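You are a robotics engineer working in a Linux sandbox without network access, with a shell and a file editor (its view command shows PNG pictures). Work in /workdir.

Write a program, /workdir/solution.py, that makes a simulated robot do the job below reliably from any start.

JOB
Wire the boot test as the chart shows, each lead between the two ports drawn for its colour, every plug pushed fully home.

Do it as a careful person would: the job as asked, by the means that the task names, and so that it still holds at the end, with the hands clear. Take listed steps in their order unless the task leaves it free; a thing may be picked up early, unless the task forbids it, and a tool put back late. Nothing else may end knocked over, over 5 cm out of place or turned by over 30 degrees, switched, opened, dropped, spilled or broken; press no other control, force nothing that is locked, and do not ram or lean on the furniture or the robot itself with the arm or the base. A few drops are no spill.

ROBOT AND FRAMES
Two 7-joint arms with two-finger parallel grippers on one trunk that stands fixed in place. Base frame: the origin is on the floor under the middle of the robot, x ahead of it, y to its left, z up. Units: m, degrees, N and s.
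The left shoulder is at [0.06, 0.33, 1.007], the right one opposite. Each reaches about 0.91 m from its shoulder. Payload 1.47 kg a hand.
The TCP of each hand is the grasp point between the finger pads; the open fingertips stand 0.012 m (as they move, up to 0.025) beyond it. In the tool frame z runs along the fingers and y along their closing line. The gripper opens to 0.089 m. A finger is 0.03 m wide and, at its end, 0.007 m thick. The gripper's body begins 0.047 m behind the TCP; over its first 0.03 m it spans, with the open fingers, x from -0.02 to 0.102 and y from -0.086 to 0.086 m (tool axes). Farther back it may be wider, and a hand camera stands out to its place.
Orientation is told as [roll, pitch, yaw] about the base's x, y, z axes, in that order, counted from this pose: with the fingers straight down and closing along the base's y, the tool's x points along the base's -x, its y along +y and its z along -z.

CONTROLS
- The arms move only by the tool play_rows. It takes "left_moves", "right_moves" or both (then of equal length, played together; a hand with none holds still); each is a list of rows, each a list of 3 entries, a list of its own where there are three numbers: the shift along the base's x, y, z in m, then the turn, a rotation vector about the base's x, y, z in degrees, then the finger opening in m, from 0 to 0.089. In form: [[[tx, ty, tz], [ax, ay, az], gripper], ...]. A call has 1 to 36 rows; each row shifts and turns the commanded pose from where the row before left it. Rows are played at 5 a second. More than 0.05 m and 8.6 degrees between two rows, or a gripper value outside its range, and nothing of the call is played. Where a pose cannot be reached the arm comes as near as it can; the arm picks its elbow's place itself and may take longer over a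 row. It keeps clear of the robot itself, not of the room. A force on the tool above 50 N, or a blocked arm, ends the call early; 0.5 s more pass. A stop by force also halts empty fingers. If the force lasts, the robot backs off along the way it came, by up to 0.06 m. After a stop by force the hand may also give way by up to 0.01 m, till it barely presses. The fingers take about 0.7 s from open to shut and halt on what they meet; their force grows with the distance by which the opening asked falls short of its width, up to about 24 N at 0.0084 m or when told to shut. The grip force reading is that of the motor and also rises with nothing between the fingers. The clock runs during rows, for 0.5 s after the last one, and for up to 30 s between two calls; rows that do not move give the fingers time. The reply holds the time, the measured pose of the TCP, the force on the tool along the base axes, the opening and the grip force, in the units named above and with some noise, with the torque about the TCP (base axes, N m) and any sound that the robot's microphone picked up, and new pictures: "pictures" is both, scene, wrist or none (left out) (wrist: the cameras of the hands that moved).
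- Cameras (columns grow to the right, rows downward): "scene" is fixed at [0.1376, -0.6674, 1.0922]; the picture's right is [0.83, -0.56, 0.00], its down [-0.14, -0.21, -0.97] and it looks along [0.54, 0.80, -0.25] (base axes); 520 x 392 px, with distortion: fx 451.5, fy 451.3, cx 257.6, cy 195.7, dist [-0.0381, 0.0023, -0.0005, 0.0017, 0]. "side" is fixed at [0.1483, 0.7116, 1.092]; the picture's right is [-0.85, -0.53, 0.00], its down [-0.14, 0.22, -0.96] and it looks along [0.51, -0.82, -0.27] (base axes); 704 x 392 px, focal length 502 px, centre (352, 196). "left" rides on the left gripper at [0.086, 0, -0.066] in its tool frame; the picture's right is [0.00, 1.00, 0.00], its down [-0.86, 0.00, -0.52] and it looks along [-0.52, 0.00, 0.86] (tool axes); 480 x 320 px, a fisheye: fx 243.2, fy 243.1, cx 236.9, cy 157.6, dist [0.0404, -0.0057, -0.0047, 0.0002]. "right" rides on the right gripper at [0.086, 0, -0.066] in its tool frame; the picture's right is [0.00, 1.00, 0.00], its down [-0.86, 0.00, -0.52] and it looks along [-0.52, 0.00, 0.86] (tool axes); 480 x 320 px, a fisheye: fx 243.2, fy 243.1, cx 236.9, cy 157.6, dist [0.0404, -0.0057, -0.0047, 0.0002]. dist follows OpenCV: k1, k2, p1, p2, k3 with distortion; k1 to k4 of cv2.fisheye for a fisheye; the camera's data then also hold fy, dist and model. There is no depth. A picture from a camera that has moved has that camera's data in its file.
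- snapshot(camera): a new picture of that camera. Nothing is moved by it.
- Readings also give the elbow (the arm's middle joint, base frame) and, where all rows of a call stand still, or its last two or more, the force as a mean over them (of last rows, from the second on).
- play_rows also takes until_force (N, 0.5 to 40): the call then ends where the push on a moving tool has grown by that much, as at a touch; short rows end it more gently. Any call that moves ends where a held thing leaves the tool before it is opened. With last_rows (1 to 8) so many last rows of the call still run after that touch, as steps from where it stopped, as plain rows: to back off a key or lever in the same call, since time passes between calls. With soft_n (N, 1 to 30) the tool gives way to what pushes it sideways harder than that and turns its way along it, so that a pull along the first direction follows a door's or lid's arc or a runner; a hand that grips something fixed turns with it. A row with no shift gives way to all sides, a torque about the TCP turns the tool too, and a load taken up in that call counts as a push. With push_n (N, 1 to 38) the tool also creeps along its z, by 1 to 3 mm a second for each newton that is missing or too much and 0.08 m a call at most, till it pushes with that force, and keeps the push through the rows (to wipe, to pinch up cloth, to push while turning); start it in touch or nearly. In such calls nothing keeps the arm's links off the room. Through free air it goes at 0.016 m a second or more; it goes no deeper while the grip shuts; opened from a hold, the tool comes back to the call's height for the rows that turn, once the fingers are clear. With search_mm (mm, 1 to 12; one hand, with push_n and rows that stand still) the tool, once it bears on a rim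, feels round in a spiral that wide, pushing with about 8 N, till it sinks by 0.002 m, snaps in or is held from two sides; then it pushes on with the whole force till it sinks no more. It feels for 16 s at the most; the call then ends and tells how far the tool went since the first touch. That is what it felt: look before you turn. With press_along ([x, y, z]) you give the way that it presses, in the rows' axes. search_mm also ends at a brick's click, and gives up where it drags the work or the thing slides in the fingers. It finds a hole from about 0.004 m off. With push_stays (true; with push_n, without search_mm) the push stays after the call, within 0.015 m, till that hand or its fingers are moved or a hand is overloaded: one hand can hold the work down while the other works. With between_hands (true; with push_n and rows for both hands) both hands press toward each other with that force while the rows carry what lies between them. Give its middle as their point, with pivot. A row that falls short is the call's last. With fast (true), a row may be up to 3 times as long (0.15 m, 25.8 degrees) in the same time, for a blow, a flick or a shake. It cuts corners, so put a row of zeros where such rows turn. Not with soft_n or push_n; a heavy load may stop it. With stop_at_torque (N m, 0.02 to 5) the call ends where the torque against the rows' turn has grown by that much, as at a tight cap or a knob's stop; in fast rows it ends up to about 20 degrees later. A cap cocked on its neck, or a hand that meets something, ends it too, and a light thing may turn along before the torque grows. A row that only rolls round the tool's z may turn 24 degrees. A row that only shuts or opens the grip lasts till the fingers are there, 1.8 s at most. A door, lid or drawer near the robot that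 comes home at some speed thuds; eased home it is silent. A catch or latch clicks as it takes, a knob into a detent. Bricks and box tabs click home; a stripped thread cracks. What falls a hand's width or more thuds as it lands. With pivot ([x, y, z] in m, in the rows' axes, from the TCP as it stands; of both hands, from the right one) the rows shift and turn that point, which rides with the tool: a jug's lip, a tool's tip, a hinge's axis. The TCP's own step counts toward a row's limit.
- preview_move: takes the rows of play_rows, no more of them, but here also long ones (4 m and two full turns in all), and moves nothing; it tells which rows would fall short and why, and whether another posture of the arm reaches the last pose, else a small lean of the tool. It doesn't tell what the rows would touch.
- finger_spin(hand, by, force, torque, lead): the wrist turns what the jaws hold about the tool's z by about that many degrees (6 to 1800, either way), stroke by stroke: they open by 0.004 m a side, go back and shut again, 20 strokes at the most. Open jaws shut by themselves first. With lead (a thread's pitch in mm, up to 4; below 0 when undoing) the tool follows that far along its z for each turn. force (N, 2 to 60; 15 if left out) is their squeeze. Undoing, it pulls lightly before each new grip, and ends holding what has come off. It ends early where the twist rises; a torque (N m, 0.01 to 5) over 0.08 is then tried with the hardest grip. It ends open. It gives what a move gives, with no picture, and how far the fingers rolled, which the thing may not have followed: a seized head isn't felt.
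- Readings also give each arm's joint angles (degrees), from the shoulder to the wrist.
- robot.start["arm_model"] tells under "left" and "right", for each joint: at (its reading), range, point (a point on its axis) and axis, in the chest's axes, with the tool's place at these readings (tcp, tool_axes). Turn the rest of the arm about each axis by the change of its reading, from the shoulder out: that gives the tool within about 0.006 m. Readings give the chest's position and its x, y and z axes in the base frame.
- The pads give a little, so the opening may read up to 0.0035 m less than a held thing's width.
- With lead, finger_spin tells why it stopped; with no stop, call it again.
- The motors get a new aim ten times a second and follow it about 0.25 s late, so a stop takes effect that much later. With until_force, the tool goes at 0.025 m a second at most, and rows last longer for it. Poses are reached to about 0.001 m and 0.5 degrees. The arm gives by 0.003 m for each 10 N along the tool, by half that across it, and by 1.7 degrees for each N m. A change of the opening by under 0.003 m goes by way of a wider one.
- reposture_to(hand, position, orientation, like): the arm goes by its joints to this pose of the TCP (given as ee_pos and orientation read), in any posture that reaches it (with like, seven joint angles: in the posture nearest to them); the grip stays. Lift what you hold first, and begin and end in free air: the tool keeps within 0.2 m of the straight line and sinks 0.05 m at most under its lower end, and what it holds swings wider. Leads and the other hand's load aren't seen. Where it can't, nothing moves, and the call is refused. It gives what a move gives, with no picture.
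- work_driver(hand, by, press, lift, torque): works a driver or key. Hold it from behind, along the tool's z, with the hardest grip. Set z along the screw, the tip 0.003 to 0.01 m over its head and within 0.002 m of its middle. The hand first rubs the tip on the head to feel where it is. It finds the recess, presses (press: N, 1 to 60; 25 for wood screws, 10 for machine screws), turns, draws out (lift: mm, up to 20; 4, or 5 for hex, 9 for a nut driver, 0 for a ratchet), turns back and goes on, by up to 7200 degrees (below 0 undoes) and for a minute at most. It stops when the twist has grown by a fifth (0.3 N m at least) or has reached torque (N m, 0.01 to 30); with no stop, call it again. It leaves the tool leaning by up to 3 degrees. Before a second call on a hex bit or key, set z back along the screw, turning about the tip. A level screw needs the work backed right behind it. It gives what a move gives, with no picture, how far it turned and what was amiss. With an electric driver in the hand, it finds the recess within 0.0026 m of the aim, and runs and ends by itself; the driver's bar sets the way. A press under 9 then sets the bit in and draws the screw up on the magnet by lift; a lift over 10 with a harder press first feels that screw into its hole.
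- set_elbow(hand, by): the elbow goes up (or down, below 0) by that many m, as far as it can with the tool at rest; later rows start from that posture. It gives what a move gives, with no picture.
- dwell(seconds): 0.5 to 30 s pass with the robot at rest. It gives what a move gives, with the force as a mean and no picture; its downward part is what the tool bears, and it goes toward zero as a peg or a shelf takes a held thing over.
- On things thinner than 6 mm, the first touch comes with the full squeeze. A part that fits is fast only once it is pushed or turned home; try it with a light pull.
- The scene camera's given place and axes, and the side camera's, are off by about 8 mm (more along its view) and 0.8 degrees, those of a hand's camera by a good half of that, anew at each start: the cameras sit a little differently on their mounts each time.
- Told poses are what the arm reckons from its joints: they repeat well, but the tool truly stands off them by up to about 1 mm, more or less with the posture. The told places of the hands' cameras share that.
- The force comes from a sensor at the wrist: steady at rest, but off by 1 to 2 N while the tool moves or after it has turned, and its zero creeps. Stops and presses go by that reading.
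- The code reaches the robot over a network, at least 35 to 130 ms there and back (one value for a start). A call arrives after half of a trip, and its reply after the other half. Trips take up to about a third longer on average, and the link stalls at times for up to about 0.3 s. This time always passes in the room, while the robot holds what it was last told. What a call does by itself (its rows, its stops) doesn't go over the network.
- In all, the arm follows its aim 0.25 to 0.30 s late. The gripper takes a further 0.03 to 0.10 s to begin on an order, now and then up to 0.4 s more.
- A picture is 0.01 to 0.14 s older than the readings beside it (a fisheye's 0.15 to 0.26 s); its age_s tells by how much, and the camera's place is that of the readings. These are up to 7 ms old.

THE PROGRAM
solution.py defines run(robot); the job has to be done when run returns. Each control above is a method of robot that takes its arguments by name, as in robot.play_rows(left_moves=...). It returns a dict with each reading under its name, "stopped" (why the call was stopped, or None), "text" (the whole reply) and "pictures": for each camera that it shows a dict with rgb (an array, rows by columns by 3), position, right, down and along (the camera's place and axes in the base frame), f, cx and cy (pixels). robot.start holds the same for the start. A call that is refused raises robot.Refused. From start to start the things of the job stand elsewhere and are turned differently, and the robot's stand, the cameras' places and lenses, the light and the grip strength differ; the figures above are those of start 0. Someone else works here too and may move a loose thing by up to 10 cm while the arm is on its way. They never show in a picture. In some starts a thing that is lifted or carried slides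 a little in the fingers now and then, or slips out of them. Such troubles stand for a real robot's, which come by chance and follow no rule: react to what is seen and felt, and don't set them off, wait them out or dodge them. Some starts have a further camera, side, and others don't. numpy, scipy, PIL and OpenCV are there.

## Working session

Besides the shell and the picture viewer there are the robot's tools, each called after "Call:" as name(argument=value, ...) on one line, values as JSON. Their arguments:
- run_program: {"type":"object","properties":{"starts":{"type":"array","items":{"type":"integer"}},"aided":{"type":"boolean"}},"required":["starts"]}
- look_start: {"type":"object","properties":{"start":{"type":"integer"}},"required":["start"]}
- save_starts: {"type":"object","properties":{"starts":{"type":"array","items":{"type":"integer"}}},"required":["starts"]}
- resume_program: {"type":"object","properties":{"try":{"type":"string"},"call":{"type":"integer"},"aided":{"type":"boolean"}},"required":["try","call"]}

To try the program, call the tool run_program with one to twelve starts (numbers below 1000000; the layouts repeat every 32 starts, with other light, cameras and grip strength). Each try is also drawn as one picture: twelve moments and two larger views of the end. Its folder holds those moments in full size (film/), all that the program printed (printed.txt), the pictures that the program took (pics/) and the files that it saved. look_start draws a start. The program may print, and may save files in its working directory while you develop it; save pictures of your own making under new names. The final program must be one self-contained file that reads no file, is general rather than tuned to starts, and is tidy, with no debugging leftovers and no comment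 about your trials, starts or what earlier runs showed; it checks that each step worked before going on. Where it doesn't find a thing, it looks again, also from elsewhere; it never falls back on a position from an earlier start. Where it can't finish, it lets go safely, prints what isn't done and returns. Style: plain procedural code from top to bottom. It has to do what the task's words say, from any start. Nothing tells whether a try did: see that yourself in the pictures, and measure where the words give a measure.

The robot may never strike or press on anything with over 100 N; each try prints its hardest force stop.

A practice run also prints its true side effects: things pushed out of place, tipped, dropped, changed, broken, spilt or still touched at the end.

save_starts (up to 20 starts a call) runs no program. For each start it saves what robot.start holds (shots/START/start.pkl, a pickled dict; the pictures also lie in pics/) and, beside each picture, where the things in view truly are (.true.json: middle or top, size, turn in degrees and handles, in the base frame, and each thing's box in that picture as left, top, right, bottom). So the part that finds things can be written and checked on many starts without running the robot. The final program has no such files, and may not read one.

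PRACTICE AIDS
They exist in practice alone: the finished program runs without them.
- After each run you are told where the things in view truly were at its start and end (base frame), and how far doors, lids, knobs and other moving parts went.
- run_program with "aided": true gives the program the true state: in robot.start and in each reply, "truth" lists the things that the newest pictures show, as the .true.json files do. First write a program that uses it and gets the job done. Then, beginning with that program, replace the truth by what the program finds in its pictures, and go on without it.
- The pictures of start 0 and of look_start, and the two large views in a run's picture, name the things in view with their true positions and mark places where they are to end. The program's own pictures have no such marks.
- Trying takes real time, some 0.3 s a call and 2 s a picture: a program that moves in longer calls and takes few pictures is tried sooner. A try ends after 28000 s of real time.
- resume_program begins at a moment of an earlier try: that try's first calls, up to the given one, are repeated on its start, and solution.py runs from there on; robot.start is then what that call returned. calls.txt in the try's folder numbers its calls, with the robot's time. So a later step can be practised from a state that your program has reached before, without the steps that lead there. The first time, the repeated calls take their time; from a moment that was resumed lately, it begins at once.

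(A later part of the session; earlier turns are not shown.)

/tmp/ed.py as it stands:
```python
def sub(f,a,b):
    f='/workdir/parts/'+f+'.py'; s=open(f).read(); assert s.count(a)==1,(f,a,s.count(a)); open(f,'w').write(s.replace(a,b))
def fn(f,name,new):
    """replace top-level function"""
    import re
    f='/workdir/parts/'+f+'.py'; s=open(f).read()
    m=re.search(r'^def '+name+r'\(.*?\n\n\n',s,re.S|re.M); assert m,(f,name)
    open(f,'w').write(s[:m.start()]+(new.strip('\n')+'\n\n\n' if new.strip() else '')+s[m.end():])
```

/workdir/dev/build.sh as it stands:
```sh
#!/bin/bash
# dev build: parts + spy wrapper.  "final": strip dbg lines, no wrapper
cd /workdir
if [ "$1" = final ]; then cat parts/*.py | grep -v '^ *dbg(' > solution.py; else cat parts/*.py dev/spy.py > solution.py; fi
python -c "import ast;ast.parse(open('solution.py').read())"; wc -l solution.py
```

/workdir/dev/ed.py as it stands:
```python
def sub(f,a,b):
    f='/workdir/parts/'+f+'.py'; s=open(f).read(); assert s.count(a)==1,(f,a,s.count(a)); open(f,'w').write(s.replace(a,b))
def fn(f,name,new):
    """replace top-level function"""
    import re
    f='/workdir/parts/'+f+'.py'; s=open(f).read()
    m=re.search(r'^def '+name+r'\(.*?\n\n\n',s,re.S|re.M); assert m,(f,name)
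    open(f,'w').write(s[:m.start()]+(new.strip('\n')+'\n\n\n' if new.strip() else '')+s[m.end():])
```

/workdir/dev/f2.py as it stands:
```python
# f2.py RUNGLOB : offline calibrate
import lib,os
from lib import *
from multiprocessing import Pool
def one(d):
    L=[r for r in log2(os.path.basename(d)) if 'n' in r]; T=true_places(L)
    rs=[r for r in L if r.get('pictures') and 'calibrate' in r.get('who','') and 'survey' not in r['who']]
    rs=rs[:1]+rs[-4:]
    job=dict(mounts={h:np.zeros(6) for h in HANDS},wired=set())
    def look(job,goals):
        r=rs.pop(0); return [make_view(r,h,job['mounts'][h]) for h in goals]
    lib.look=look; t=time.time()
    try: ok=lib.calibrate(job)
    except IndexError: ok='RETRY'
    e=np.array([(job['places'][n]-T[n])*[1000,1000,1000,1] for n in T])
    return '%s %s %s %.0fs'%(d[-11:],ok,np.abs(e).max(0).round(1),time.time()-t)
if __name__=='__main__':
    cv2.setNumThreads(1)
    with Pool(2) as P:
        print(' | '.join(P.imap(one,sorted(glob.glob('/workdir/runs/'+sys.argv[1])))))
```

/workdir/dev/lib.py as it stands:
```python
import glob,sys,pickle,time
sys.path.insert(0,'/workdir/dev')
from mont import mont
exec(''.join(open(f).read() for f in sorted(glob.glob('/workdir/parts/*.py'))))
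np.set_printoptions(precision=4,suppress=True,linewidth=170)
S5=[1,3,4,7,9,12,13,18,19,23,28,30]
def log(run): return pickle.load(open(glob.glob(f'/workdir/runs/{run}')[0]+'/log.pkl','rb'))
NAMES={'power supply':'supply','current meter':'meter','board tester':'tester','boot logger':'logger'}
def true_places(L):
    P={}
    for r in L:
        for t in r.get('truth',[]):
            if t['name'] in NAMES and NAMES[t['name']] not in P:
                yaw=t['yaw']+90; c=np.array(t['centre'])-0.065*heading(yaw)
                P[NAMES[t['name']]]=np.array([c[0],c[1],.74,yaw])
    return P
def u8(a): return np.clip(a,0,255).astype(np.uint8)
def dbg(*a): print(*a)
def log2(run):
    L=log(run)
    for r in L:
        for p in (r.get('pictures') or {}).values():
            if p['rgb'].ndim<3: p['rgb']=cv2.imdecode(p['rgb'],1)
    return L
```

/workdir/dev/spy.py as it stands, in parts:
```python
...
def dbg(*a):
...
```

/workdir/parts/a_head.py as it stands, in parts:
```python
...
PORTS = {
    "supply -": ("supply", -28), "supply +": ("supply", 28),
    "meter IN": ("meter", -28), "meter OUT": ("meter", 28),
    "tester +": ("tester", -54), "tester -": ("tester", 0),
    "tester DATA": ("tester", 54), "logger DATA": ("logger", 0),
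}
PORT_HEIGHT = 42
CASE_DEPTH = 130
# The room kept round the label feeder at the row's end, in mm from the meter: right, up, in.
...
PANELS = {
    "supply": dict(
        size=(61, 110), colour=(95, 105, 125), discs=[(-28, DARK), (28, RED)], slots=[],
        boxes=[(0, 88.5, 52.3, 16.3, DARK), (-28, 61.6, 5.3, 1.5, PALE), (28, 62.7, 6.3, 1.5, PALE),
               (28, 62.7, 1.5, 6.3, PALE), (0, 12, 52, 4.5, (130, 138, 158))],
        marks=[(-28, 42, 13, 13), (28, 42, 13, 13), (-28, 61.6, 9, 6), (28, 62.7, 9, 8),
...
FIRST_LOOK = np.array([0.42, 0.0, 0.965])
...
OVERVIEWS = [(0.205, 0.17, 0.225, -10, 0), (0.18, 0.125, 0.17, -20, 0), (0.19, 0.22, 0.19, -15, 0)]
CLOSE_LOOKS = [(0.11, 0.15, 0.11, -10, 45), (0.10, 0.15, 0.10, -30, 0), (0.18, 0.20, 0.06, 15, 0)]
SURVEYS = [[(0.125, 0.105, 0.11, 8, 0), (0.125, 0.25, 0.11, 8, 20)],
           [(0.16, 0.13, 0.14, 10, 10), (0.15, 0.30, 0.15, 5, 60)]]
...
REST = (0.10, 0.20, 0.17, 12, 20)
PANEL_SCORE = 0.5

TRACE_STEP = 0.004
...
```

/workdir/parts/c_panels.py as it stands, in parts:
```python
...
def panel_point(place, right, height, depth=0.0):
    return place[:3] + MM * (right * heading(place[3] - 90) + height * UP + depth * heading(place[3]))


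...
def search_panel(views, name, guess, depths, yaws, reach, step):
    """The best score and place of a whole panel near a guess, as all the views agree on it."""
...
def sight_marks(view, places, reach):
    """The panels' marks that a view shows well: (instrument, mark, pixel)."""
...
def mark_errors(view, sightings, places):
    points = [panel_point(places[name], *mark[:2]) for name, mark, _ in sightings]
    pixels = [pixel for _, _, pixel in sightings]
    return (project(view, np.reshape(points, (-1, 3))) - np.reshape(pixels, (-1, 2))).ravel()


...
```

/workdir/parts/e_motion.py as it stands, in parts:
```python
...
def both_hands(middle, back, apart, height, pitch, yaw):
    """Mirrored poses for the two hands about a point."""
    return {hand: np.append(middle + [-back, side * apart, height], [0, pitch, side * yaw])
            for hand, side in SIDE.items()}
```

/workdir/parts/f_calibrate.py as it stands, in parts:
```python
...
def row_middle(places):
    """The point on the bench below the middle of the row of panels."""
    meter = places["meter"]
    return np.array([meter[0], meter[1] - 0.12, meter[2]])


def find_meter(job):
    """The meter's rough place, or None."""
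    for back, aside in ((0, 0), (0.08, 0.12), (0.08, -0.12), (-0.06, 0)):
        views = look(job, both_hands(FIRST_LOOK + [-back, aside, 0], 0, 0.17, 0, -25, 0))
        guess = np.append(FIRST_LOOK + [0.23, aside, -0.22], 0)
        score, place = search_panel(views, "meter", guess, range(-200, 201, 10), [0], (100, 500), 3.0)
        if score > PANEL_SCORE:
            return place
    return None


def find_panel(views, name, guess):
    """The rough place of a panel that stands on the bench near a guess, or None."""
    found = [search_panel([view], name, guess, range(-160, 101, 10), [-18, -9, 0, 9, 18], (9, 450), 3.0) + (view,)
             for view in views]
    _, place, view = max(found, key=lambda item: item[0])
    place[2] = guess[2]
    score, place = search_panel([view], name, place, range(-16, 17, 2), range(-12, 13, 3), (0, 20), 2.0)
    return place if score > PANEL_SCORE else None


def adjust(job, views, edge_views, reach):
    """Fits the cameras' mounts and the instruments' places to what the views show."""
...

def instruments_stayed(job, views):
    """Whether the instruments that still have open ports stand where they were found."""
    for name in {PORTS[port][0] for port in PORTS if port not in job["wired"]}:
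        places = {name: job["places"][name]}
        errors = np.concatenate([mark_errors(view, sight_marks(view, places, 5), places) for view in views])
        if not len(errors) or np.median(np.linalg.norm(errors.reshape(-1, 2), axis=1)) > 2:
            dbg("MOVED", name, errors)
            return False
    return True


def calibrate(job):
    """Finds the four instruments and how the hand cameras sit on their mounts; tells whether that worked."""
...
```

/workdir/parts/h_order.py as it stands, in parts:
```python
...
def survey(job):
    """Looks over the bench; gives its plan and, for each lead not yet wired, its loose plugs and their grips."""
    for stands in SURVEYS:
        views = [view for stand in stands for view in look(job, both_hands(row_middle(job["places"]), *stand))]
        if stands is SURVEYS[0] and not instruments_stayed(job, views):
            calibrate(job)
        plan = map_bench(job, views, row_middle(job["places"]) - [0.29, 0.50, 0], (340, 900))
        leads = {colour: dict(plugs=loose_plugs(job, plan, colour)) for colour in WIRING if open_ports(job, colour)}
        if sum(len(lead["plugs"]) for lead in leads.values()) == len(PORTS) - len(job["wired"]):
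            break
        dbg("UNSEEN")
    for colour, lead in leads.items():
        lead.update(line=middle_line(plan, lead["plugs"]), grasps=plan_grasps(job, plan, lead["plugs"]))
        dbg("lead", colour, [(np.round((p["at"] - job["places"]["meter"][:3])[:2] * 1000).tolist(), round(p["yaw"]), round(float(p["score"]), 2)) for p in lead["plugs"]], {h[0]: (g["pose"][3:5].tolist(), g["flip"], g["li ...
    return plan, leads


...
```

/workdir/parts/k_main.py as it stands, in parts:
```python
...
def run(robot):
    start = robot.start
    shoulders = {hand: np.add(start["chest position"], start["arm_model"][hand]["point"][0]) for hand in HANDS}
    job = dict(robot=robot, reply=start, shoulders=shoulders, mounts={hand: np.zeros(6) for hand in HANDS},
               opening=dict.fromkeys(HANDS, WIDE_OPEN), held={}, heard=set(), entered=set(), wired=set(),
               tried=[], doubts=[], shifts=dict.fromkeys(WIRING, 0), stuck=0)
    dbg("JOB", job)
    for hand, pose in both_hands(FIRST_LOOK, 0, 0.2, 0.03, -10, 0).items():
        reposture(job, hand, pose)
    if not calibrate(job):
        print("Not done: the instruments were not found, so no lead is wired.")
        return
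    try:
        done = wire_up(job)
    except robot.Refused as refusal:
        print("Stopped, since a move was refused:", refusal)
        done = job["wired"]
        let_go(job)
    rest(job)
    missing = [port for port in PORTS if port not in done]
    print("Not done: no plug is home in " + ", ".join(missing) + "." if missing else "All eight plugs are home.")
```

```bash
cd /workdir/dev; python - <<'E'
from ed import *
fn('f_calibrate','find_panel','''def find_panel(views, name, guess):
    """The rough place of a panel that stands on the bench near a point."""
    guess = np.append(guess[:3], 0)
    found = [search_panel([view], name, guess, range(-120, 61, 10), range(-18, 19, 9), (12, 150), 3.0) + (view,)
             for view in views]
    _, place, view = max(found, key=lambda item: item[0])
    place[2] = guess[2]
    return search_panel([view], name, place, range(-20, 21, 2), range(-12, 13, 3), (0, 20), 2.0)[1]
''')
fn('f_calibrate','instruments_stayed','''def misplaced(job, views):
    """The instruments with open ports that the views don't show where they are thought to stand."""
    names = []
    for name in sorted({PORTS[port][0] for port in PORTS if port not in job["wired"]}):
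        places = {name: job["places"][name]}
        errors = np.concatenate([mark_errors(view, sight_marks(view, places, 5), places) for view in views])
        if not len(errors) or np.median(np.linalg.norm(errors.reshape(-1, 2), axis=1)) > 2:
            dbg("MOVED", name, errors)
            names.append(name)
    return names
''')
fn('f_calibrate','calibrate','''def calibrate(job, names):
    """Finds these instruments and how the hand cameras sit on their mounts; tells whether that worked."""
    places, guesses = job["places"], dict(job["places"])
    for overview in OVERVIEWS:
        views = look(job, both_hands(row_middle(guesses), *overview))
        places.update({name: find_panel(views, name, guesses[name]) for name in names})
        adjust(job, views, [], 12)
        if np.linalg.norm((places["meter"] - guesses["meter"])[:3]) < 0.04:
            for stand in CLOSE_LOOKS:
                views += look(job, both_hands(row_middle(places), *stand))
            adjust(job, views, [], 12)
            if adjust(job, views, views[-2:], 4) < 0.5 and not misplaced(job, views):
                return True
        places.update(guesses)
    return False


def find_instruments(job):
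    """Finds the meter, and then the row that it stands in; tells whether that worked."""
    for back, aside in ((0, 0), (0.08, 0.12), (0.08, -0.12), (-0.06, 0)):
        views = look(job, both_hands(FIRST_LOOK + [-back, aside, 0], 0, 0.17, 0, -25, 0))
        guess = np.append(FIRST_LOOK + [0.23, aside, -0.22], 0)
        score, meter = search_panel(views, "meter", guess, range(-200, 201, 10), [0], (100, 500), 3.0)
        job["places"] = {name: np.append(panel_point(meter, right, 0), 0) for name, right in ROW.items()}
        if score > 0.55 and calibrate(job, PANELS):
            return True
    return False
''')
fn('f_calibrate','find_meter','')
sub('a_head','PANEL_SCORE = 0.5\n','')
sub('a_head','''PORT_HEIGHT = 42
''','''# About how far right of the meter each instrument stands (mm); each is looked for round that place.
ROW = {"supply": -135, "meter": 0, "tester": 155, "logger": 295}
PORT_HEIGHT = 42
''')
sub('k_main','if not calibrate(job):','if not find_instruments(job):')
sub('h_order','''        if stands is SURVEYS[0] and not instruments_stayed(job, views):
            calibrate(job)
''','''        moved = misplaced(job, views) if stands is SURVEYS[0] else []
        if moved and not calibrate(job, moved):
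            return None, {}
''')
s=open('f2.py').read()
s=s.replace("lib.calibrate(job)","lib.find_instruments(job)")
open('f2.py','w').write(s)
E
time OMP_NUM_THREADS=1 python f2.py '01[3467]*'; grep -n "calibrate\|find_meter" *.py | grep -v "^f[123]\|^x" | head
```

```text
013_start12 True [0.3 0.3 0.2 0.4] 10s | 013_start13 True [0.5 0.9 0.3 0.3] 10s | 013_start14 True [0.4 0.4 1.1 0.3] 11s | 013_start15 True [0.3 0.6 0.9 0.5] 12s | 013_start16 True [0.7 0.5 1.  0.2] 11s | 013_start17 True [1.  1.  0.9 0.3] 11s | 013_start18 True [0.7 0.9 1.  0.3] 11s | 013_start19 True [1.  0.8 1.2 0.3] 12s | 013_start20 True [1.  0.5 0.8 0.1] 12s | 013_start21 True [1.  0.9 0.5 0.3] 11s | 014_start22 True [1.6 0.5 0.6 0.3] 10s | 014_start23 True [0.5 0.7 0.6 0.4] 10s | 014_start24 True [0.9 0.6 0.6 0.6] 10s | 014_start25 True [0.9 0.6 0.4 0.6] 11s | 014_start26 True [0.7 0.5 1.3 0.1] 11s | 014_start27 True [1.3 1.6 0.4 0.2] 11s | 014_start28 True [0.5 0.3 0.4 0.2] 11s | 014_start29 True [0.8 1.5 0.8 0.7] 11s | 014_start30 True [0.6 1.1 0.5 0.3] 9s | 014_start31 True [0.9 0.7 0.1 0.4] 12s | 016_start65 True [0.3 0.3 0.5 0.4] 10s | 016_start66 True [0.3 1.1 0.5 0.6] 11s | 016_start67 True [0.9 0.8 0.1 0.3] 12s | 016_start68 True [0.5 0.4 0.3 0.4] 13s | 016_start69 True [0.8 0.8 0.9 0.2] 13s | 016_start70 True [0.7 1.1 0.9 0.4] 11s | 016_start71 True [0.5 1.4 0.9 0.3] 12s | 016_start72 True [0.6 0.4 0.1 0.4] 11s | 016_start73 True [0.5 0.3 0.6 0.3] 10s | 016_start74 True [0.8 1.4 0.8 0.5] 9s | 016_start75 True [0.7 0.7 0.1 0.2] 11s | 016_start76 True [0.3 1.2 1.2 0.2] 10s | 017_start71 True [0.6 1.  0.6 0.7] 13s | 017_start77 True [1.1 0.6 0.7 0.3] 11s | 017_start78 True [0.6 0.9 1.4 0.2] 14s | 017_start79 True [0.7 1.5 1.8 0.2] 11s | 017_start80 True [0.5 0.1 0.4 0.3] 12s | 017_start81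 True [0.7 1.6 0.6 0.6] 11s | 017_start82 True [0.3 0.3 0.9 0.4] 12s | 017_start83 True [1.1 0.5 0.7 0.3] 11s | 017_start84 True [1.  1.6 0.7 0.6] 12s | 017_start85 True [1.2 1.  0.2 0.5] 11s | 017_start86 True [0.7 0.4 0.4 0.3] 10s | 017_start87 True [1.2 0.8 0.9 0.3] 11s
e5.py:14:    t=time.time(); ok=calibrate(job)
p1.py:4:    S=[r for r in L if 'n' in r and r.get('pictures') and 'survey' in r.get('who','') and 'calibrate' not in r['who']]
t3.py:7:        if not(r.get('pictures') and ('look_closely' in w or 'survey' in w and 'calibrate' not in w)): continue
real	4m14.613s
user	8m2.293s
sys	0m6.382s
```

```bash
cd /workdir; dev/build.sh; rm -rf /tmp/parts_v4; cp -r parts /tmp/parts_v4; python -m pyflakes solution.py 2>&1 | head; df -h /workdir | tail -1
```

```text
1414 solution.py
python3.13: No module named pyflakes
/dev/vda        252G  4.9G   77G   6% /
```

Call:
run_program(starts=[86,88,89,90,91,92,93,94,95,96,103,108], aided=true)

```text
start 86: the program ran to its end; ended at 418 s after 197 calls; force stops 0; side effects: none; picture: runs/018_start86/film.png
truly, at the start (base frame, m): red lead middle [0.612, 0.087, 0.742]; red plug middle [0.613, 0.253, 0.746], turned 0.0 degrees; red plug middle [0.611, -0.079, 0.746], turned 180.0 degrees; yellow lead middle [0.578, -0.018, 0.742]; yellow plug middle [0.575, 0.148, 0.746], turned 1.0 degrees; yellow plug middle [0.581, -0.184, 0.746], turned -179.0 degrees; white lead middle [0.533, 0.055, 0.742]; white plug middle [0.534, 0.218, 0.744], turned 0.0 degrees; white plug middle [0.533, -0.107, 0.744], turned -180.0 degrees; black lead middle [0.501, -0.08, 0.742]; black plug middle [0.466, 0.164, 0.746], turned 9.0 degrees; black plug middle [0.54, -0.323, 0.746], turned -171.0 degrees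; power supply middle [0.715, 0.245, 0.795], turned -90.0 degrees; current meter middle [0.715, 0.112, 0.788], turned -90.0 degrees; board tester middle [0.715, -0.041, 0.782], turned -90.0 degrees
truly, at the end (base frame, m): red lead middle [0.549, 0.183, 0.769]; red plug middle [0.643, 0.217, 0.782], turned -90.0 degrees; red plug middle [0.642, 0.14, 0.782], turned -90.0 degrees; yellow lead middle [0.549, 0.042, 0.769]; yellow plug middle [0.643, 0.084, 0.782], turned -90.0 degrees; yellow plug middle [0.643, 0.013, 0.782], turned -90.0 degrees; white lead middle [0.542, -0.124, 0.77]; white plug middle [0.64, -0.095, 0.782], turned -90.0 degrees; white plug middle [0.624, -0.178, 0.782], turned -105.0 degrees; black lead middle [0.538, 0.113, 0.759]; black plug middle [0.643, 0.273, 0.782], turned -90.0 degrees; black plug middle [0.643, -0.041, 0.782], turned -90.0 degrees; boot logger middle [0.697, -0.198, 0.788], turned -105.0 degrees; address label middle [0.68, -0.335, 0.815], turned -90.0 degrees; power supply middle [0.715, 0.245, 0.795], turned -90.0 degrees; current meter middle [0.715, 0.112, 0.788], turned -90.0 degrees
truly, parts that move: brown mailer left inner wall turns from 90 (shut) to 0 (open) degrees: -0 at the start, -0 to -0 on the way, -0 at the end; brown mailer left wall top turns from 90 (shut) to 0 (open) degrees: -0 at the start, -0 to -0 on the way, -0 at the end; brown mailer left outer wall turns from 90 (shut) to 0 (open) degrees: -0 at the start, -0 to -0 on the way, -0 at the end; brown mailer left front ear turns from 90 (shut) to 0 (open) degrees: -0 at the start, -0 to -0 on the way, -0 at the end
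All eight plugs are home.

start 88: the program ran to its end; ended at 454 s after 213 calls; force stops 0; side effects: none; picture: runs/018_start88/film.png
truly, at the start (base frame, m): red lead middle [0.558, -0.093, 0.742]; red plug middle [0.548, 0.073, 0.746], turned 3.0 degrees; red plug middle [0.567, -0.259, 0.746], turned -177.0 degrees; yellow lead middle [0.512, -0.206, 0.742]; yellow plug middle [0.518, -0.041, 0.746], turned -2.0 degrees; yellow plug middle [0.507, -0.372, 0.746], turned 178.0 degrees; white lead middle [0.468, -0.136, 0.742]; white plug middle [0.503, 0.023, 0.744], turned -12.0 degrees; white plug middle [0.434, -0.294, 0.744], turned 168.0 degrees; black lead middle [0.397, -0.125, 0.742]; black plug middle [0.391, 0.12, 0.746], turned 2.0 degrees; black plug middle [0.404, -0.371, 0.746], turned -178.0 degrees; address label middle [0.63, -0.485, 0.815], turned -90.0 degrees; boot logger middle [0.662, -0.342, 0.788], turned -93.0 degrees; brown mailer left inner wall middle [0.497, -0.577, 0.741], turned to -0.0 degrees (shut 90.0, open 0.0); board tester middle [0.665, -0.191, 0.782], turned -90.0 degrees
truly, at the end (base frame, m): red lead middle [0.498, 0.031, 0.77]; red plug middle [0.592, 0.067, 0.782], turned -90.0 degrees; red plug middle [0.592, -0.01, 0.782], turned -90.0 degrees; yellow lead middle [0.499, -0.107, 0.769]; yellow plug middle [0.592, -0.066, 0.782], turned -90.0 degrees; yellow plug middle [0.592, -0.137, 0.782], turned -90.0 degrees; white lead middle [0.498, -0.292, 0.767]; white plug middle [0.588, -0.245, 0.782], turned -91.0 degrees; white plug middle [0.587, -0.339, 0.782], turned -92.0 degrees; black lead middle [0.489, -0.038, 0.759]; black plug middle [0.593, 0.123, 0.782], turned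 -90.0 degrees; black plug middle [0.593, -0.191, 0.782], turned -90.0 degrees; address label middle [0.63, -0.485, 0.815], turned -90.0 degrees; boot logger middle [0.662, -0.342, 0.788], turned -93.0 degrees; power supply middle [0.665, 0.095, 0.795], turned -90.0 degrees; current meter middle [0.665, -0.038, 0.788], turned -90.0 degrees
truly, parts that move: brown mailer left inner wall turns from 90 (shut) to 0 (open) degrees: -0 at the start, -0 to -0 on the way, -0 at the end; brown mailer left wall top turns from 90 (shut) to 0 (open) degrees: -0 at the start, -0 to -0 on the way, -0 at the end; brown mailer left outer wall turns from 90 (shut) to 0 (open) degrees: -0 at the start, -0 to -0 on the way, -0 at the end
All eight plugs are home.

start 89: the program ran to its end; ended at 389 s after 185 calls; force stops 0; side effects: none; picture: runs/018_start89/film.png
truly, at the start (base frame, m): red lead middle [0.577, -0.027, 0.742]; red plug middle [0.569, 0.139, 0.746], turned 3.0 degrees; red plug middle [0.587, -0.192, 0.746], turned -176.0 degrees; yellow lead middle [0.568, -0.11, 0.742]; yellow plug middle [0.551, 0.055, 0.746], turned 6.0 degrees; yellow plug middle [0.584, -0.275, 0.746], turned -174.0 degrees; white lead middle [0.515, -0.167, 0.742]; white plug middle [0.52, -0.004, 0.744], turned -2.0 degrees; white plug middle [0.51, -0.329, 0.744], turned 178.0 degrees; black lead middle [0.467, -0.183, 0.742]; black plug middle [0.432, 0.06, 0.746], turned 8.0 degrees; black plug middle [0.502, -0.427, 0.746], turned -172.0 degrees; address label middle [0.68, -0.485, 0.815], turned -90.0 degrees; boot logger middle [0.685, -0.343, 0.788], turned -98.0 degrees; brown mailer left inner wall middle [0.547, -0.577, 0.741], turned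 to -0.0 degrees (shut 90.0, open 0.0); label feeder middle [0.726, -0.485, 0.777], turned -90.0 degrees
truly, at the end (base frame, m): red lead middle [0.54, 0.03, 0.769]; red plug middle [0.626, 0.073, 0.782], turned -89.0 degrees; red plug middle [0.642, -0.01, 0.782], turned -90.0 degrees; yellow lead middle [0.549, -0.106, 0.77]; yellow plug middle [0.643, -0.066, 0.782], turned -90.0 degrees; yellow plug middle [0.643, -0.137, 0.782], turned -90.0 degrees; white lead middle [0.536, -0.278, 0.771]; white plug middle [0.639, -0.245, 0.783], turned -91.0 degrees; white plug middle [0.61, -0.333, 0.782], turned -97.0 degrees; black lead middle [0.532, -0.037, 0.759]; black plug middle [0.626, 0.128, 0.782], turned -89.0 degrees; black plug middle [0.643, -0.191, 0.782], turned -90.0 degrees; boot logger middle [0.685, -0.343, 0.788], turned -98.0 degrees; power supply middle [0.698, 0.102, 0.795], turned -89.0 degrees; address label middle [0.68, -0.485, 0.815], turned -90.0 degrees; current meter middle [0.715, -0.038, 0.788], turned -90.0 degrees
truly, parts that move: brown mailer left inner wall turns from 90 (shut) to 0 (open) degrees: -0 at the start, -0 to -0 on the way, -0 at the end; brown mailer left wall top turns from 90 (shut) to 0 (open) degrees: -0 at the start, -0 to -0 on the way, -0 at the end; brown mailer left outer wall turns from 90 (shut) to 0 (open) degrees: -0 at the start, -0 to -0 on the way, -0 at the end
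All eight plugs are home.

start 90: the program ran to its end; ended at 461 s after 223 calls; force stops 0; side effects: none; picture: runs/018_start90/film.png
truly, at the start (base frame, m): red lead middle [0.585, 0.131, 0.742]; red plug middle [0.636, 0.289, 0.746], turned -16.0 degrees; red plug middle [0.541, -0.028, 0.746], turned 169.0 degrees; yellow lead middle [0.656, 0.019, 0.742]; yellow plug middle [0.671, 0.184, 0.746], turned -5.0 degrees; yellow plug middle [0.641, -0.146, 0.746], turned 175.0 degrees; white lead middle [0.582, -0.105, 0.742]; white plug middle [0.6, 0.056, 0.744], turned -10.0 degrees; white plug middle [0.578, -0.267, 0.744], turned -180.0 degrees; black lead middle [0.531, 0.062, 0.742]; black plug middle [0.58, 0.303, 0.746], turned -12.0 degrees; black plug middle [0.482, -0.179, 0.746], turned 168.0 degrees; power supply middle [0.765, 0.295, 0.795], turned -90.0 degrees; address label middle [0.73, -0.285, 0.815], turned -90.0 degrees; boot logger middle [0.75, -0.137, 0.788], turned -89.0 degrees; brown mailer left inner wall middle [0.597, -0.377, 0.741], turned to -0.0 degrees (shut 90.0, open 0.0)
truly, at the end (base frame, m): red lead middle [0.599, 0.233, 0.77]; red plug middle [0.693, 0.267, 0.782], turned -90.0 degrees; red plug middle [0.692, 0.19, 0.782], turned -90.0 degrees; yellow lead middle [0.599, 0.093, 0.77]; yellow plug middle [0.693, 0.134, 0.782], turned -90.0 degrees; yellow plug middle [0.693, 0.063, 0.782], turned -90.0 degrees; white lead middle [0.592, -0.087, 0.772]; white plug middle [0.689, -0.045, 0.782], turned -91.0 degrees; white plug middle [0.674, -0.138, 0.782], turned -89.0 degrees; black lead middle [0.588, 0.162, 0.759]; black plug middle [0.693, 0.323, 0.782], turned -90.0 degrees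; black plug middle [0.693, 0.009, 0.782], turned -90.0 degrees; boot logger middle [0.75, -0.137, 0.788], turned -89.0 degrees; address label middle [0.73, -0.285, 0.815], turned -90.0 degrees; power supply middle [0.765, 0.295, 0.795], turned -90.0 degrees; current meter middle [0.765, 0.162, 0.788], turned -90.0 degrees
truly, parts that move: brown mailer left inner wall turns from 90 (shut) to 0 (open) degrees: -0 at the start, -0 to -0 on the way, -0 at the end; brown mailer left front ear turns from 90 (shut) to 0 (open) degrees: -0 at the start, -0 to -0 on the way, -0 at the end; brown mailer left wall top turns from 90 (shut) to 0 (open) degrees: -0 at the start, -0 to -0 on the way, -0 at the end
All eight plugs are home.

start 91: the program ran to its end; ended at 502 s after 246 calls; force stops 0; side effects: none; picture: runs/018_start91/film.png
truly, at the start (base frame, m): red lead middle [0.545, 0.136, 0.742]; red plug middle [0.526, 0.301, 0.746], turned 7.0 degrees; red plug middle [0.564, -0.028, 0.746], turned -173.0 degrees; yellow lead middle [0.531, -0.002, 0.742]; yellow plug middle [0.525, 0.164, 0.746], turned 2.0 degrees; yellow plug middle [0.536, -0.168, 0.746], turned -178.0 degrees; white lead middle [0.443, -0.033, 0.744]; white plug middle [0.424, 0.129, 0.744], turned 6.0 degrees; white plug middle [0.471, -0.193, 0.745], turned -167.0 degrees; black lead middle [0.471, -0.016, 0.742]; black plug middle [0.504, 0.226, 0.746], turned -9.0 degrees; black plug middle [0.434, -0.257, 0.746], turned 174.0 degrees; power supply middle [0.665, 0.295, 0.795], turned -90.0 degrees; current meter middle [0.665, 0.162, 0.788], turned -90.0 degrees; address label middle [0.63, -0.285, 0.815], turned -90.0 degrees; boot logger middle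 [0.665, -0.131, 0.788], turned -90.0 degrees
truly, at the end (base frame, m): red lead middle [0.499, 0.231, 0.769]; red plug middle [0.593, 0.267, 0.782], turned -90.0 degrees; red plug middle [0.593, 0.19, 0.782], turned -90.0 degrees; yellow lead middle [0.499, 0.093, 0.77]; yellow plug middle [0.592, 0.134, 0.782], turned -90.0 degrees; yellow plug middle [0.593, 0.063, 0.782], turned -90.0 degrees; white lead middle [0.499, -0.087, 0.769]; white plug middle [0.589, -0.045, 0.781], turned -90.0 degrees; white plug middle [0.589, -0.131, 0.782], turned -90.0 degrees; black lead middle [0.488, 0.163, 0.759]; black plug middle [0.593, 0.323, 0.782], turned -90.0 degrees; black plug middle [0.593, 0.009, 0.782], turned -90.0 degrees; address label middle [0.63, -0.285, 0.815], turned -90.0 degrees; power supply middle [0.665, 0.295, 0.795], turned -90.0 degrees; boot logger middle [0.665, -0.131, 0.788], turned -90.0 degrees; current meter middle [0.665, 0.162, 0.788], turned -90.0 degrees
truly, parts that move: brown mailer left inner wall turns from 90 (shut) to 0 (open) degrees: -0 at the start, -0 to -0 on the way, -0 at the end; brown mailer left wall top turns from 90 (shut) to 0 (open) degrees: -0 at the start, -0 to -0 on the way, -0 at the end; brown mailer left outer wall turns from 90 (shut) to 0 (open) degrees: -0 at the start, -0 to -0 on the way, -0 at the end; brown mailer left front ear turns from 90 (shut) to 0 (open) degrees: -0 at the start, -0 to -0 on the way, -0 at the end
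All eight plugs are home.

start 92: the program ran to its end; ended at 791 s after 374 calls; force stops 0; side effects: none; picture: runs/018_start92/film.png
truly, at the start (base frame, m): red lead middle [0.565, 0.099, 0.742]; red plug middle [0.572, 0.265, 0.746], turned -2.0 degrees; red plug middle [0.559, -0.067, 0.746], turned 178.0 degrees; yellow lead middle [0.499, 0.062, 0.744]; yellow plug middle [0.479, 0.227, 0.746], turned 5.0 degrees; yellow plug middle [0.513, -0.103, 0.746], turned -178.0 degrees; white lead middle [0.45, -0.054, 0.744]; white plug middle [0.446, 0.108, 0.744], turned 2.0 degrees; white plug middle [0.467, -0.215, 0.745], turned -170.0 degrees; black lead middle [0.468, -0.067, 0.742]; black plug middle [0.524, 0.159, 0.746], turned -4.0 degrees; black plug middle [0.43, -0.306, 0.746], turned 171.0 degrees; boot logger middle [0.665, -0.181, 0.788], turned -90.0 degrees; address label middle [0.63, -0.335, 0.815], turned -90.0 degrees; board tester middle [0.665, -0.041, 0.782], turned -90.0 degrees; label feeder middle [0.676, -0.335, 0.777], turned -90.0 degrees
truly, at the end (base frame, m): red lead middle [0.499, 0.182, 0.77]; red plug middle [0.593, 0.218, 0.782], turned -90.0 degrees; red plug middle [0.593, 0.14, 0.782], turned -90.0 degrees; yellow lead middle [0.499, 0.043, 0.769]; yellow plug middle [0.592, 0.084, 0.782], turned -90.0 degrees; yellow plug middle [0.592, 0.013, 0.782], turned -90.0 degrees; white lead middle [0.499, -0.137, 0.772]; white plug middle [0.589, -0.095, 0.782], turned -90.0 degrees; white plug middle [0.589, -0.181, 0.782], turned -90.0 degrees; black lead middle [0.488, 0.113, 0.761]; black plug middle [0.593, 0.273, 0.782], turned -90.0 degrees; black plug middle [0.592, -0.041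, 0.782], turned -90.0 degrees; address label middle [0.63, -0.335, 0.815], turned -90.0 degrees; power supply middle [0.665, 0.245, 0.795], turned -90.0 degrees; boot logger middle [0.665, -0.181, 0.788], turned -90.0 degrees; current meter middle [0.665, 0.112, 0.788], turned -90.0 degrees
truly, parts that move: brown mailer left inner wall turns from 90 (shut) to 0 (open) degrees: -0 at the start, -0 to -0 on the way, -0 at the end; brown mailer left wall top turns from 90 (shut) to 0 (open) degrees: -0 at the start, -0 to -0 on the way, -0 at the end
All eight plugs are home.

start 93: the program ran to its end; ended at 592 s after 282 calls; force stops 0; side effects: none; picture: runs/018_start93/film.png
truly, at the start (base frame, m): red lead middle [0.549, 0.022, 0.742]; red plug middle [0.526, 0.186, 0.746], turned 8.0 degrees; red plug middle [0.572, -0.143, 0.746], turned -172.0 degrees; yellow lead middle [0.48, -0.069, 0.742]; yellow plug middle [0.475, 0.097, 0.746], turned 2.0 degrees; yellow plug middle [0.486, -0.235, 0.746], turned -178.0 degrees; white lead middle [0.438, -0.205, 0.742]; white plug middle [0.424, -0.043, 0.744], turned 5.0 degrees; white plug middle [0.451, -0.367, 0.744], turned -175.0 degrees; black lead middle [0.515, -0.174, 0.742]; black plug middle [0.53, 0.071, 0.746], turned -4.0 degrees; black plug middle [0.5, -0.42, 0.746], turned 176.0 degrees; boot logger middle [0.662, -0.291, 0.788], turned -92.0 degrees; address label middle [0.63, -0.435, 0.815], turned -90.0 degrees; board tester middle [0.665, -0.141, 0.782], turned -90.0 degrees; label feeder middle [0.676, -0.435, 0.777], turned -90.0 degrees
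truly, at the end (base frame, m): red lead middle [0.499, 0.082, 0.769]; red plug middle [0.593, 0.117, 0.782], turned -90.0 degrees; red plug middle [0.593, 0.04, 0.782], turned -90.0 degrees; yellow lead middle [0.501, -0.057, 0.763]; yellow plug middle [0.593, -0.016, 0.782], turned -90.0 degrees; yellow plug middle [0.593, -0.087, 0.782], turned -90.0 degrees; white lead middle [0.498, -0.239, 0.772]; white plug middle [0.589, -0.195, 0.782], turned -91.0 degrees; white plug middle [0.586, -0.289, 0.782], turned -91.0 degrees; black lead middle [0.487, 0.012, 0.761]; black plug middle [0.593, 0.173, 0.782], turned -90.0 degrees; black plug middle [0.593, -0.141, 0.782], turned -90.0 degrees; address label middle [0.63, -0.435, 0.815], turned -90.0 degrees; boot logger middle [0.662, -0.291, 0.788], turned -92.0 degrees; power supply middle [0.665, 0.145, 0.795], turned -90.0 degrees; current meter middle [0.665, 0.012, 0.788], turned -90.0 degrees
truly, parts that move: brown mailer left inner wall turns from 90 (shut) to 0 (open) degrees: -0 at the start, -0 to -0 on the way, -0 at the end; brown mailer left wall top turns from 90 (shut) to 0 (open) degrees: -0 at the start, -0 to -0 on the way, -0 at the end; brown mailer left front ear turns from 90 (shut) to 0 (open) degrees: -0 at the start, -0 to -0 on the way, -0 at the end; brown mailer left outer wall turns from 90 (shut) to 0 (open) degrees: -0 at the start, -0 to -0 on the way, -0 at the end
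All eight plugs are home.

start 94: the program ran to its end; ended at 521 s after 253 calls; force stops 0; side effects: none; picture: runs/018_start94/film.png
truly, at the start (base frame, m): red lead middle [0.603, -0.017, 0.742]; red plug middle [0.619, 0.148, 0.746], turned -6.0 degrees; red plug middle [0.586, -0.183, 0.746], turned 174.0 degrees; yellow lead middle [0.674, -0.025, 0.742]; yellow plug middle [0.676, 0.141, 0.746], turned -1.0 degrees; yellow plug middle [0.672, -0.191, 0.746], turned 179.0 degrees; white lead middle [0.552, -0.079, 0.742]; white plug middle [0.557, 0.084, 0.744], turned -2.0 degrees; white plug middle [0.546, -0.241, 0.744], turned 178.0 degrees; black lead middle [0.598, -0.051, 0.743]; black plug middle [0.539, 0.188, 0.746], turned 13.0 degrees; black plug middle [0.652, -0.291, 0.746], turned -167.0 degrees; power supply middle [0.765, 0.145, 0.795], turned -90.0 degrees; current meter middle [0.765, 0.012, 0.788], turned -90.0 degrees; boot logger middle [0.75, -0.289, 0.788], turned -90.0 degrees; board tester middle [0.765, -0.141, 0.782], turned -90.0 degrees
truly, at the end (base frame, m): red lead middle [0.599, 0.082, 0.77]; red plug middle [0.693, 0.117, 0.782], turned -90.0 degrees; red plug middle [0.693, 0.04, 0.782], turned -90.0 degrees; yellow lead middle [0.599, -0.053, 0.772]; yellow plug middle [0.692, -0.016, 0.782], turned -89.0 degrees; yellow plug middle [0.693, -0.087, 0.782], turned -90.0 degrees; white lead middle [0.592, -0.242, 0.769]; white plug middle [0.688, -0.194, 0.782], turned -92.0 degrees; white plug middle [0.675, -0.289, 0.782], turned -90.0 degrees; black lead middle [0.589, 0.012, 0.759]; black plug middle [0.693, 0.173, 0.782], turned -90.0 degrees; black plug middle [0.693,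 -0.141, 0.782], turned -90.0 degrees; boot logger middle [0.75, -0.289, 0.788], turned -90.0 degrees; address label middle [0.73, -0.435, 0.815], turned -90.0 degrees; power supply middle [0.765, 0.145, 0.795], turned -90.0 degrees; current meter middle [0.765, 0.012, 0.788], turned -90.0 degrees
truly, parts that move: brown mailer left inner wall turns from 90 (shut) to 0 (open) degrees: -0 at the start, -0 to -0 on the way, -0 at the end; brown mailer left wall top turns from 90 (shut) to 0 (open) degrees: -0 at the start, -0 to -0 on the way, -0 at the end
All eight plugs are home.

start 95: the program ran to its end; ended at 392 s after 194 calls; force stops 0; side effects: none; picture: runs/018_start95/film.png
truly, at the start (base frame, m): red lead middle [0.495, 0.085, 0.742]; red plug middle [0.503, 0.251, 0.746], turned -3.0 degrees; red plug middle [0.487, -0.081, 0.746], turned 177.0 degrees; yellow lead middle [0.535, -0.033, 0.742]; yellow plug middle [0.521, 0.133, 0.746], turned 5.0 degrees; yellow plug middle [0.549, -0.198, 0.746], turned -175.0 degrees; white lead middle [0.465, -0.006, 0.742]; white plug middle [0.458, 0.156, 0.744], turned 2.0 degrees; white plug middle [0.471, -0.168, 0.744], turned -178.0 degrees; black lead middle [0.44, -0.1, 0.742]; black plug middle [0.403, 0.143, 0.746], turned 10.0 degrees; black plug middle [0.484, -0.342, 0.746], turned -170.0 degrees; boot logger middle [0.656, -0.183, 0.788], turned -91.0 degrees; current meter middle [0.665, 0.112, 0.788], turned -90.0 degrees; board tester middle [0.665, -0.041, 0.782], turned -90.0 degrees; power supply middle [0.653, 0.253, 0.795], turned -89.0 degrees
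truly, at the end (base frame, m): red lead middle [0.493, 0.181, 0.77]; red plug middle [0.581, 0.223, 0.782], turned -89.0 degrees; red plug middle [0.593, 0.14, 0.782], turned -90.0 degrees; yellow lead middle [0.499, 0.042, 0.769]; yellow plug middle [0.592, 0.084, 0.782], turned -90.0 degrees; yellow plug middle [0.592, 0.013, 0.782], turned -90.0 degrees; white lead middle [0.495, -0.135, 0.772]; white plug middle [0.589, -0.095, 0.782], turned -90.0 degrees; white plug middle [0.58, -0.182, 0.782], turned -90.0 degrees; black lead middle [0.484, 0.113, 0.759]; black plug middle [0.58, 0.279, 0.782], turned -89.0 degrees; black plug middle [0.593, -0.041, 0.782], turned -90.0 degrees; boot logger middle [0.656, -0.183, 0.788], turned -91.0 degrees; power supply middle [0.653, 0.253, 0.795], turned -89.0 degrees; address label middle [0.63, -0.335, 0.815], turned -90.0 degrees; current meter middle [0.665, 0.112, 0.788], turned -90.0 degrees
truly, parts that move: brown mailer left inner wall turns from 90 (shut) to 0 (open) degrees: -0 at the start, -0 to -0 on the way, -0 at the end; brown mailer left wall top turns from 90 (shut) to 0 (open) degrees: -0 at the start, -0 to -0 on the way, -0 at the end; brown mailer left outer wall turns from 90 (shut) to 0 (open) degrees: -0 at the start, -0 to -0 on the way, -0 at the end; brown mailer left front ear turns from 90 (shut) to 0 (open) degrees: -0 at the start, -0 to -0 on the way, -0 at the end
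All eight plugs are home.

start 96: the program ran to its end; ended at 412 s after 198 calls; force stops 0; side effects: none; picture: runs/018_start96/film.png
truly, at the start (base frame, m): red lead middle [0.643, 0.083, 0.742]; red plug middle [0.637, 0.249, 0.746], turned 2.0 degrees; red plug middle [0.65, -0.083, 0.746], turned -178.0 degrees; yellow lead middle [0.637, -0.08, 0.742]; yellow plug middle [0.612, 0.084, 0.746], turned 9.0 degrees; yellow plug middle [0.661, -0.244, 0.746], turned -171.0 degrees; white lead middle [0.595, 0.028, 0.742]; white plug middle [0.607, 0.19, 0.744], turned -5.0 degrees; white plug middle [0.582, -0.134, 0.744], turned 175.0 degrees; black lead middle [0.494, 0.036, 0.742]; black plug middle [0.491, 0.282, 0.746], turned 1.0 degrees; black plug middle [0.497, -0.21, 0.746], turned -179.0 degrees; address label middle [0.73, -0.335, 0.815], turned -90.0 degrees; brown mailer left inner wall middle [0.597, -0.427, 0.741], turned to -0.0 degrees (shut 90.0, open 0.0); brown mailer left wall top middle [0.597, -0.459, 0.741], turned to -0.0 degrees (shut 90.0, open 0.0); brown mailer left front ear middle [0.517, -0.503, 0.741], turned to -0.0 degrees (shut 90.0, open 0.0)
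truly, at the end (base frame, m): red lead middle [0.59, 0.183, 0.769]; red plug middle [0.675, 0.224, 0.782], turned -90.0 degrees; red plug middle [0.692, 0.14, 0.782], turned -90.0 degrees; yellow lead middle [0.599, 0.041, 0.769]; yellow plug middle [0.693, 0.084, 0.782], turned -90.0 degrees; yellow plug middle [0.693, 0.013, 0.782], turned -90.0 degrees; white lead middle [0.595, -0.132, 0.772]; white plug middle [0.688, -0.095, 0.782], turned -91.0 degrees; white plug middle [0.683, -0.18, 0.782], turned -93.0 degrees; black lead middle [0.582, 0.114, 0.759]; black plug middle [0.675, 0.28, 0.782], turned -90.0 degrees; black plug middle [0.693, -0.041, 0.782], turned -91.0 degrees; power supply middle [0.747, 0.252, 0.795], turned -90.0 degrees; address label middle [0.73, -0.335, 0.815], turned -90.0 degrees; boot logger middle [0.758, -0.184, 0.788], turned -93.0 degrees; current meter middle [0.765, 0.112, 0.788], turned -90.0 degrees
truly, parts that move: brown mailer left inner wall turns from 90 (shut) to 0 (open) degrees: -0 at the start, -0 to -0 on the way, -0 at the end; brown mailer left wall top turns from 90 (shut) to 0 (open) degrees: -0 at the start, -0 to -0 on the way, -0 at the end; brown mailer left front ear turns from 90 (shut) to 0 (open) degrees: -0 at the start, -0 to -0 on the way, -0 at the end
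All eight plugs are home.

start 103: the program ran to its end; ended at 670 s after 317 calls; force stops 0; side effects: none; picture: runs/018_start103/film.png
truly, at the start (base frame, m): red lead middle [0.626, -0.048, 0.742]; red plug middle [0.592, 0.114, 0.746], turned 12.0 degrees; red plug middle [0.661, -0.21, 0.746], turned -168.0 degrees; yellow lead middle [0.575, -0.273, 0.742]; yellow plug middle [0.536, -0.112, 0.746], turned 13.0 degrees; yellow plug middle [0.614, -0.435, 0.746], turned -166.0 degrees; white lead middle [0.561, -0.195, 0.744]; white plug middle [0.565, -0.034, 0.744], turned 4.0 degrees; white plug middle [0.531, -0.354, 0.744], turned 165.0 degrees; black lead middle [0.546, -0.114, 0.744]; black plug middle [0.631, 0.117, 0.746], turned -14.0 degrees; black plug middle [0.51, -0.36, 0.746], turned 166.0 degrees; power supply middle [0.765, 0.095, 0.795], turned -90.0 degrees; current meter middle [0.765, -0.038, 0.788], turned -90.0 degrees; address label middle [0.73, -0.485, 0.815], turned -90.0 degrees; back rest middle [0.725, 0.325, 0.79], turned -90.0 degrees
truly, at the end (base frame, m): red lead middle [0.599, 0.031, 0.77]; red plug middle [0.693, 0.067, 0.782], turned -90.0 degrees; red plug middle [0.693, -0.01, 0.782], turned -90.0 degrees; yellow lead middle [0.599, -0.108, 0.769]; yellow plug middle [0.693, -0.066, 0.782], turned -90.0 degrees; yellow plug middle [0.693, -0.137, 0.782], turned -90.0 degrees; white lead middle [0.602, -0.297, 0.763]; white plug middle [0.689, -0.245, 0.782], turned -90.0 degrees; white plug middle [0.689, -0.332, 0.782], turned -89.0 degrees; black lead middle [0.586, -0.032, 0.76]; black plug middle [0.693, 0.123, 0.782], turned -90.0 degrees; black plug middle [0.693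, -0.191, 0.782], turned -91.0 degrees; address label middle [0.73, -0.485, 0.815], turned -90.0 degrees; power supply middle [0.765, 0.095, 0.795], turned -90.0 degrees; boot logger middle [0.765, -0.331, 0.788], turned -90.0 degrees; current meter middle [0.765, -0.038, 0.788], turned -90.0 degrees
truly, parts that move: brown mailer left inner wall turns from 90 (shut) to 0 (open) degrees: -0 at the start, -0 to -0 on the way, -0 at the end; brown mailer left wall top turns from 90 (shut) to 0 (open) degrees: -0 at the start, -0 to -0 on the way, -0 at the end; brown mailer left outer wall turns from 90 (shut) to 0 (open) degrees: -0 at the start, -0 to -0 on the way, -0 at the end; brown mailer left front ear turns from 90 (shut) to 0 (open) degrees: -0 at the start, -0 to -0 on the way, -0 at the end
All eight plugs are home.

start 108: the program ran to its end; ended at 2504 s after 1293 calls; force stops 0; side effects: none; picture: runs/018_start108/film.png
truly, at the start (base frame, m): red lead middle [0.644, 0.052, 0.743]; red plug middle [0.633, 0.217, 0.746], turned 1.0 degrees; red plug middle [0.673, -0.111, 0.75], turned -165.0 degrees; yellow lead middle [0.672, -0.102, 0.742]; yellow plug middle [0.675, 0.064, 0.746], turned -1.0 degrees; yellow plug middle [0.668, -0.268, 0.746], turned 179.0 degrees; white lead middle [0.626, -0.04, 0.742]; white plug middle [0.607, 0.122, 0.744], turned 8.0 degrees; white plug middle [0.649, -0.2, 0.744], turned -169.0 degrees; black lead middle [0.574, -0.056, 0.742]; black plug middle [0.584, 0.189, 0.746], turned -2.0 degrees; black plug middle [0.564, -0.302, 0.746], turned 178.0 degrees; power supply middle [0.765, 0.195, 0.795], turned -90.0 degrees; current meter middle [0.765, 0.062, 0.788], turned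 -90.0 degrees
truly, at the end (base frame, m): red lead middle [0.565, 0.147, 0.759]; red plug middle [0.694, 0.166, 0.782], turned -90.0 degrees; red plug middle [0.59, 0.071, 0.753], turned -108.0 degrees; yellow lead middle [0.672, -0.102, 0.742]; yellow plug middle [0.675, 0.065, 0.746], turned -2.0 degrees; yellow plug middle [0.668, -0.268, 0.746], turned 178.0 degrees; white lead middle [0.51, -0.217, 0.742]; white plug middle [0.524, -0.055, 0.744], turned -7.0 degrees; white plug middle [0.501, -0.379, 0.744], turned 176.0 degrees; black lead middle [0.562, -0.05, 0.742]; black plug middle [0.513, 0.192, 0.746], turned 6.0 degrees; black plug middle [0.618, -0.29, 0.746], turned -168.0 degrees; address label middle [0.73, -0.385, 0.815], turned -90.0 degrees; power supply middle [0.766, 0.194, 0.795], turned -90.0 degrees; boot logger middle [0.765, -0.231, 0.788], turned -90.0 degrees; current meter middle [0.766, 0.06, 0.788], turned -90.0 degrees
truly, parts that move: brown mailer left inner wall turns from 90 (shut) to 0 (open) degrees: -0 at the start, -0 to -0 on the way, -0 at the end; brown mailer left front ear turns from 90 (shut) to 0 (open) degrees: -0 at the start, -0 to -0 on the way, -0 at the end; brown mailer left outer wall turns from 90 (shut) to 0 (open) degrees: -0 at the start, -0 to -0 on the way, -0 at the end; brown mailer left wall top turns from 90 (shut) to 0 (open) degrees: -0 at the start, -0 to -0 on the way, -0 at the end
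Not done: no plug is home in supply -, meter IN, meter OUT, tester +, tester -, tester DATA, logger DATA.
```

```bash
cd /workdir; python dev/sum.py '018*' | sed -E 's/\[[0-9]+ inhand [^]]*\][^]]*\] //g' | cut -c1-900
```

```text
018_start86 11:y 50:w 92:b>r 118:r 158:b
018_start88 12:w>ry 38:r [49 pinch F10] 77:y 116:w 153:w(r) 174:b
018_start89 12:y 51:w 87:w(r) 107:r 146:b
018_start90 11:y>rw 37:b>rwy 63:r 103:w 144:y 184:b
018_start91 11:y>rw 37:w>r 63:b>rwy 89:r 128:w 168:y 207:b
018_start92 11:y>rw 37:w>r 63:b>rwy 89:r [94 WIDTH 0 0] [96 MISS left] 100:r [105 WIDTH 0 0] [107 MISS left] 111:r [116 WIDTH 0 0] [118 MISS left] 122:r(r) 138:r 177:w>yb 203:w>yb 229:b>wy 255:w 295:y 334:b [352 inhand [-1.5, -0.3, 2.5] -88.0 86 0.012]
018_start93 12:y>rw 38:b>rwy 64:r [76 WIDTH 0.0092 0] [79 MISS right] 85:r [97 WIDTH 0.0092 0] [100 MISS right] [106 UNSEEN] [108 UNSEEN] 108:r(l) 124:r 164:w 204:y 243:b
018_start94 11:y(r) 27:y 66:w>r 92:b>rw 119:r 158:w 194:w(r) 214:b [242 inhand [-1.1, 0.6, -1.2] -90.0 90 0.0137]
018_start95 11:y [22 pinch F10] 50:w>r 76:r 115:w 155:b
018_start96 11:y 53:w>r 79:r [84 pinch F10] 120:w 159:b
018_start103 11:b>wry [22 pinch stop stopped in row 9 (right hand): the force on the to] [23 WIDTH 0.0 0] [26 MISS right] 32:b>rwy [43 pinch stop stopped in row 9 (right hand): the force on the to] [44 WIDTH 0.0 0] [47 MISS right] 53:b>rwy [64 pinch stop stopped in row 9 (right hand): the force on the to] [65 WIDTH 0.0 0] [68 MISS right] 74:b>rwy(l) 90:r 129:w>yb 155:y 195:b>w 221:w 257:w(r) 278:b
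018_start108 11:w>ry(rc) 27:w>ry 54:b>ryw 80:r [119-120 meter moved [1, 0, 0]] [121-122 meter moved [-2, 0, 0]] [122 NOSNAP 7.2957] [124 DOUBT] 138:r(l) [159 advance F25] [160 advance F35] [162 NOSNAP 2.4004] [163 DOUBT] 177:r(l) [198 advance F30] [200 NOSNAP 3.9016] [207 advance F31] [209 NOSNAP -0.7004] 223:r(l) [244 advance F30] [246 NOSNAP 2.8008] [252 advance F26] [253 advance F39] [255 NOSNAP -0.6001] 269:r(l) [289 advance F30] [291 NOSNAP 2.6008] [298 advance F29] [300 NOSNAP 0.2996] 315:r(l) [335 advance F27] [336 advance F35] [338 NOSNAP 2.3004] [344 advance F33] [346 NOSNAP 0.1] 360:r(l) [380 advance F30] [382 NOSNAP 2.0011] [388 advance F32] [390 NOSNAP 0.201] 405:r(l) [425 advance F28] [427 NOSNAP 2.6016] [433 advance F32] [435 NOSNAP 0.4995] 449:r(l) [469 advance F27] [470 advance F34] [472 NOSNAP 2.2006] [478 advance F34] [480 NOSNAP 0.2991] 494:r(l) [514 advance F31] [516 
```

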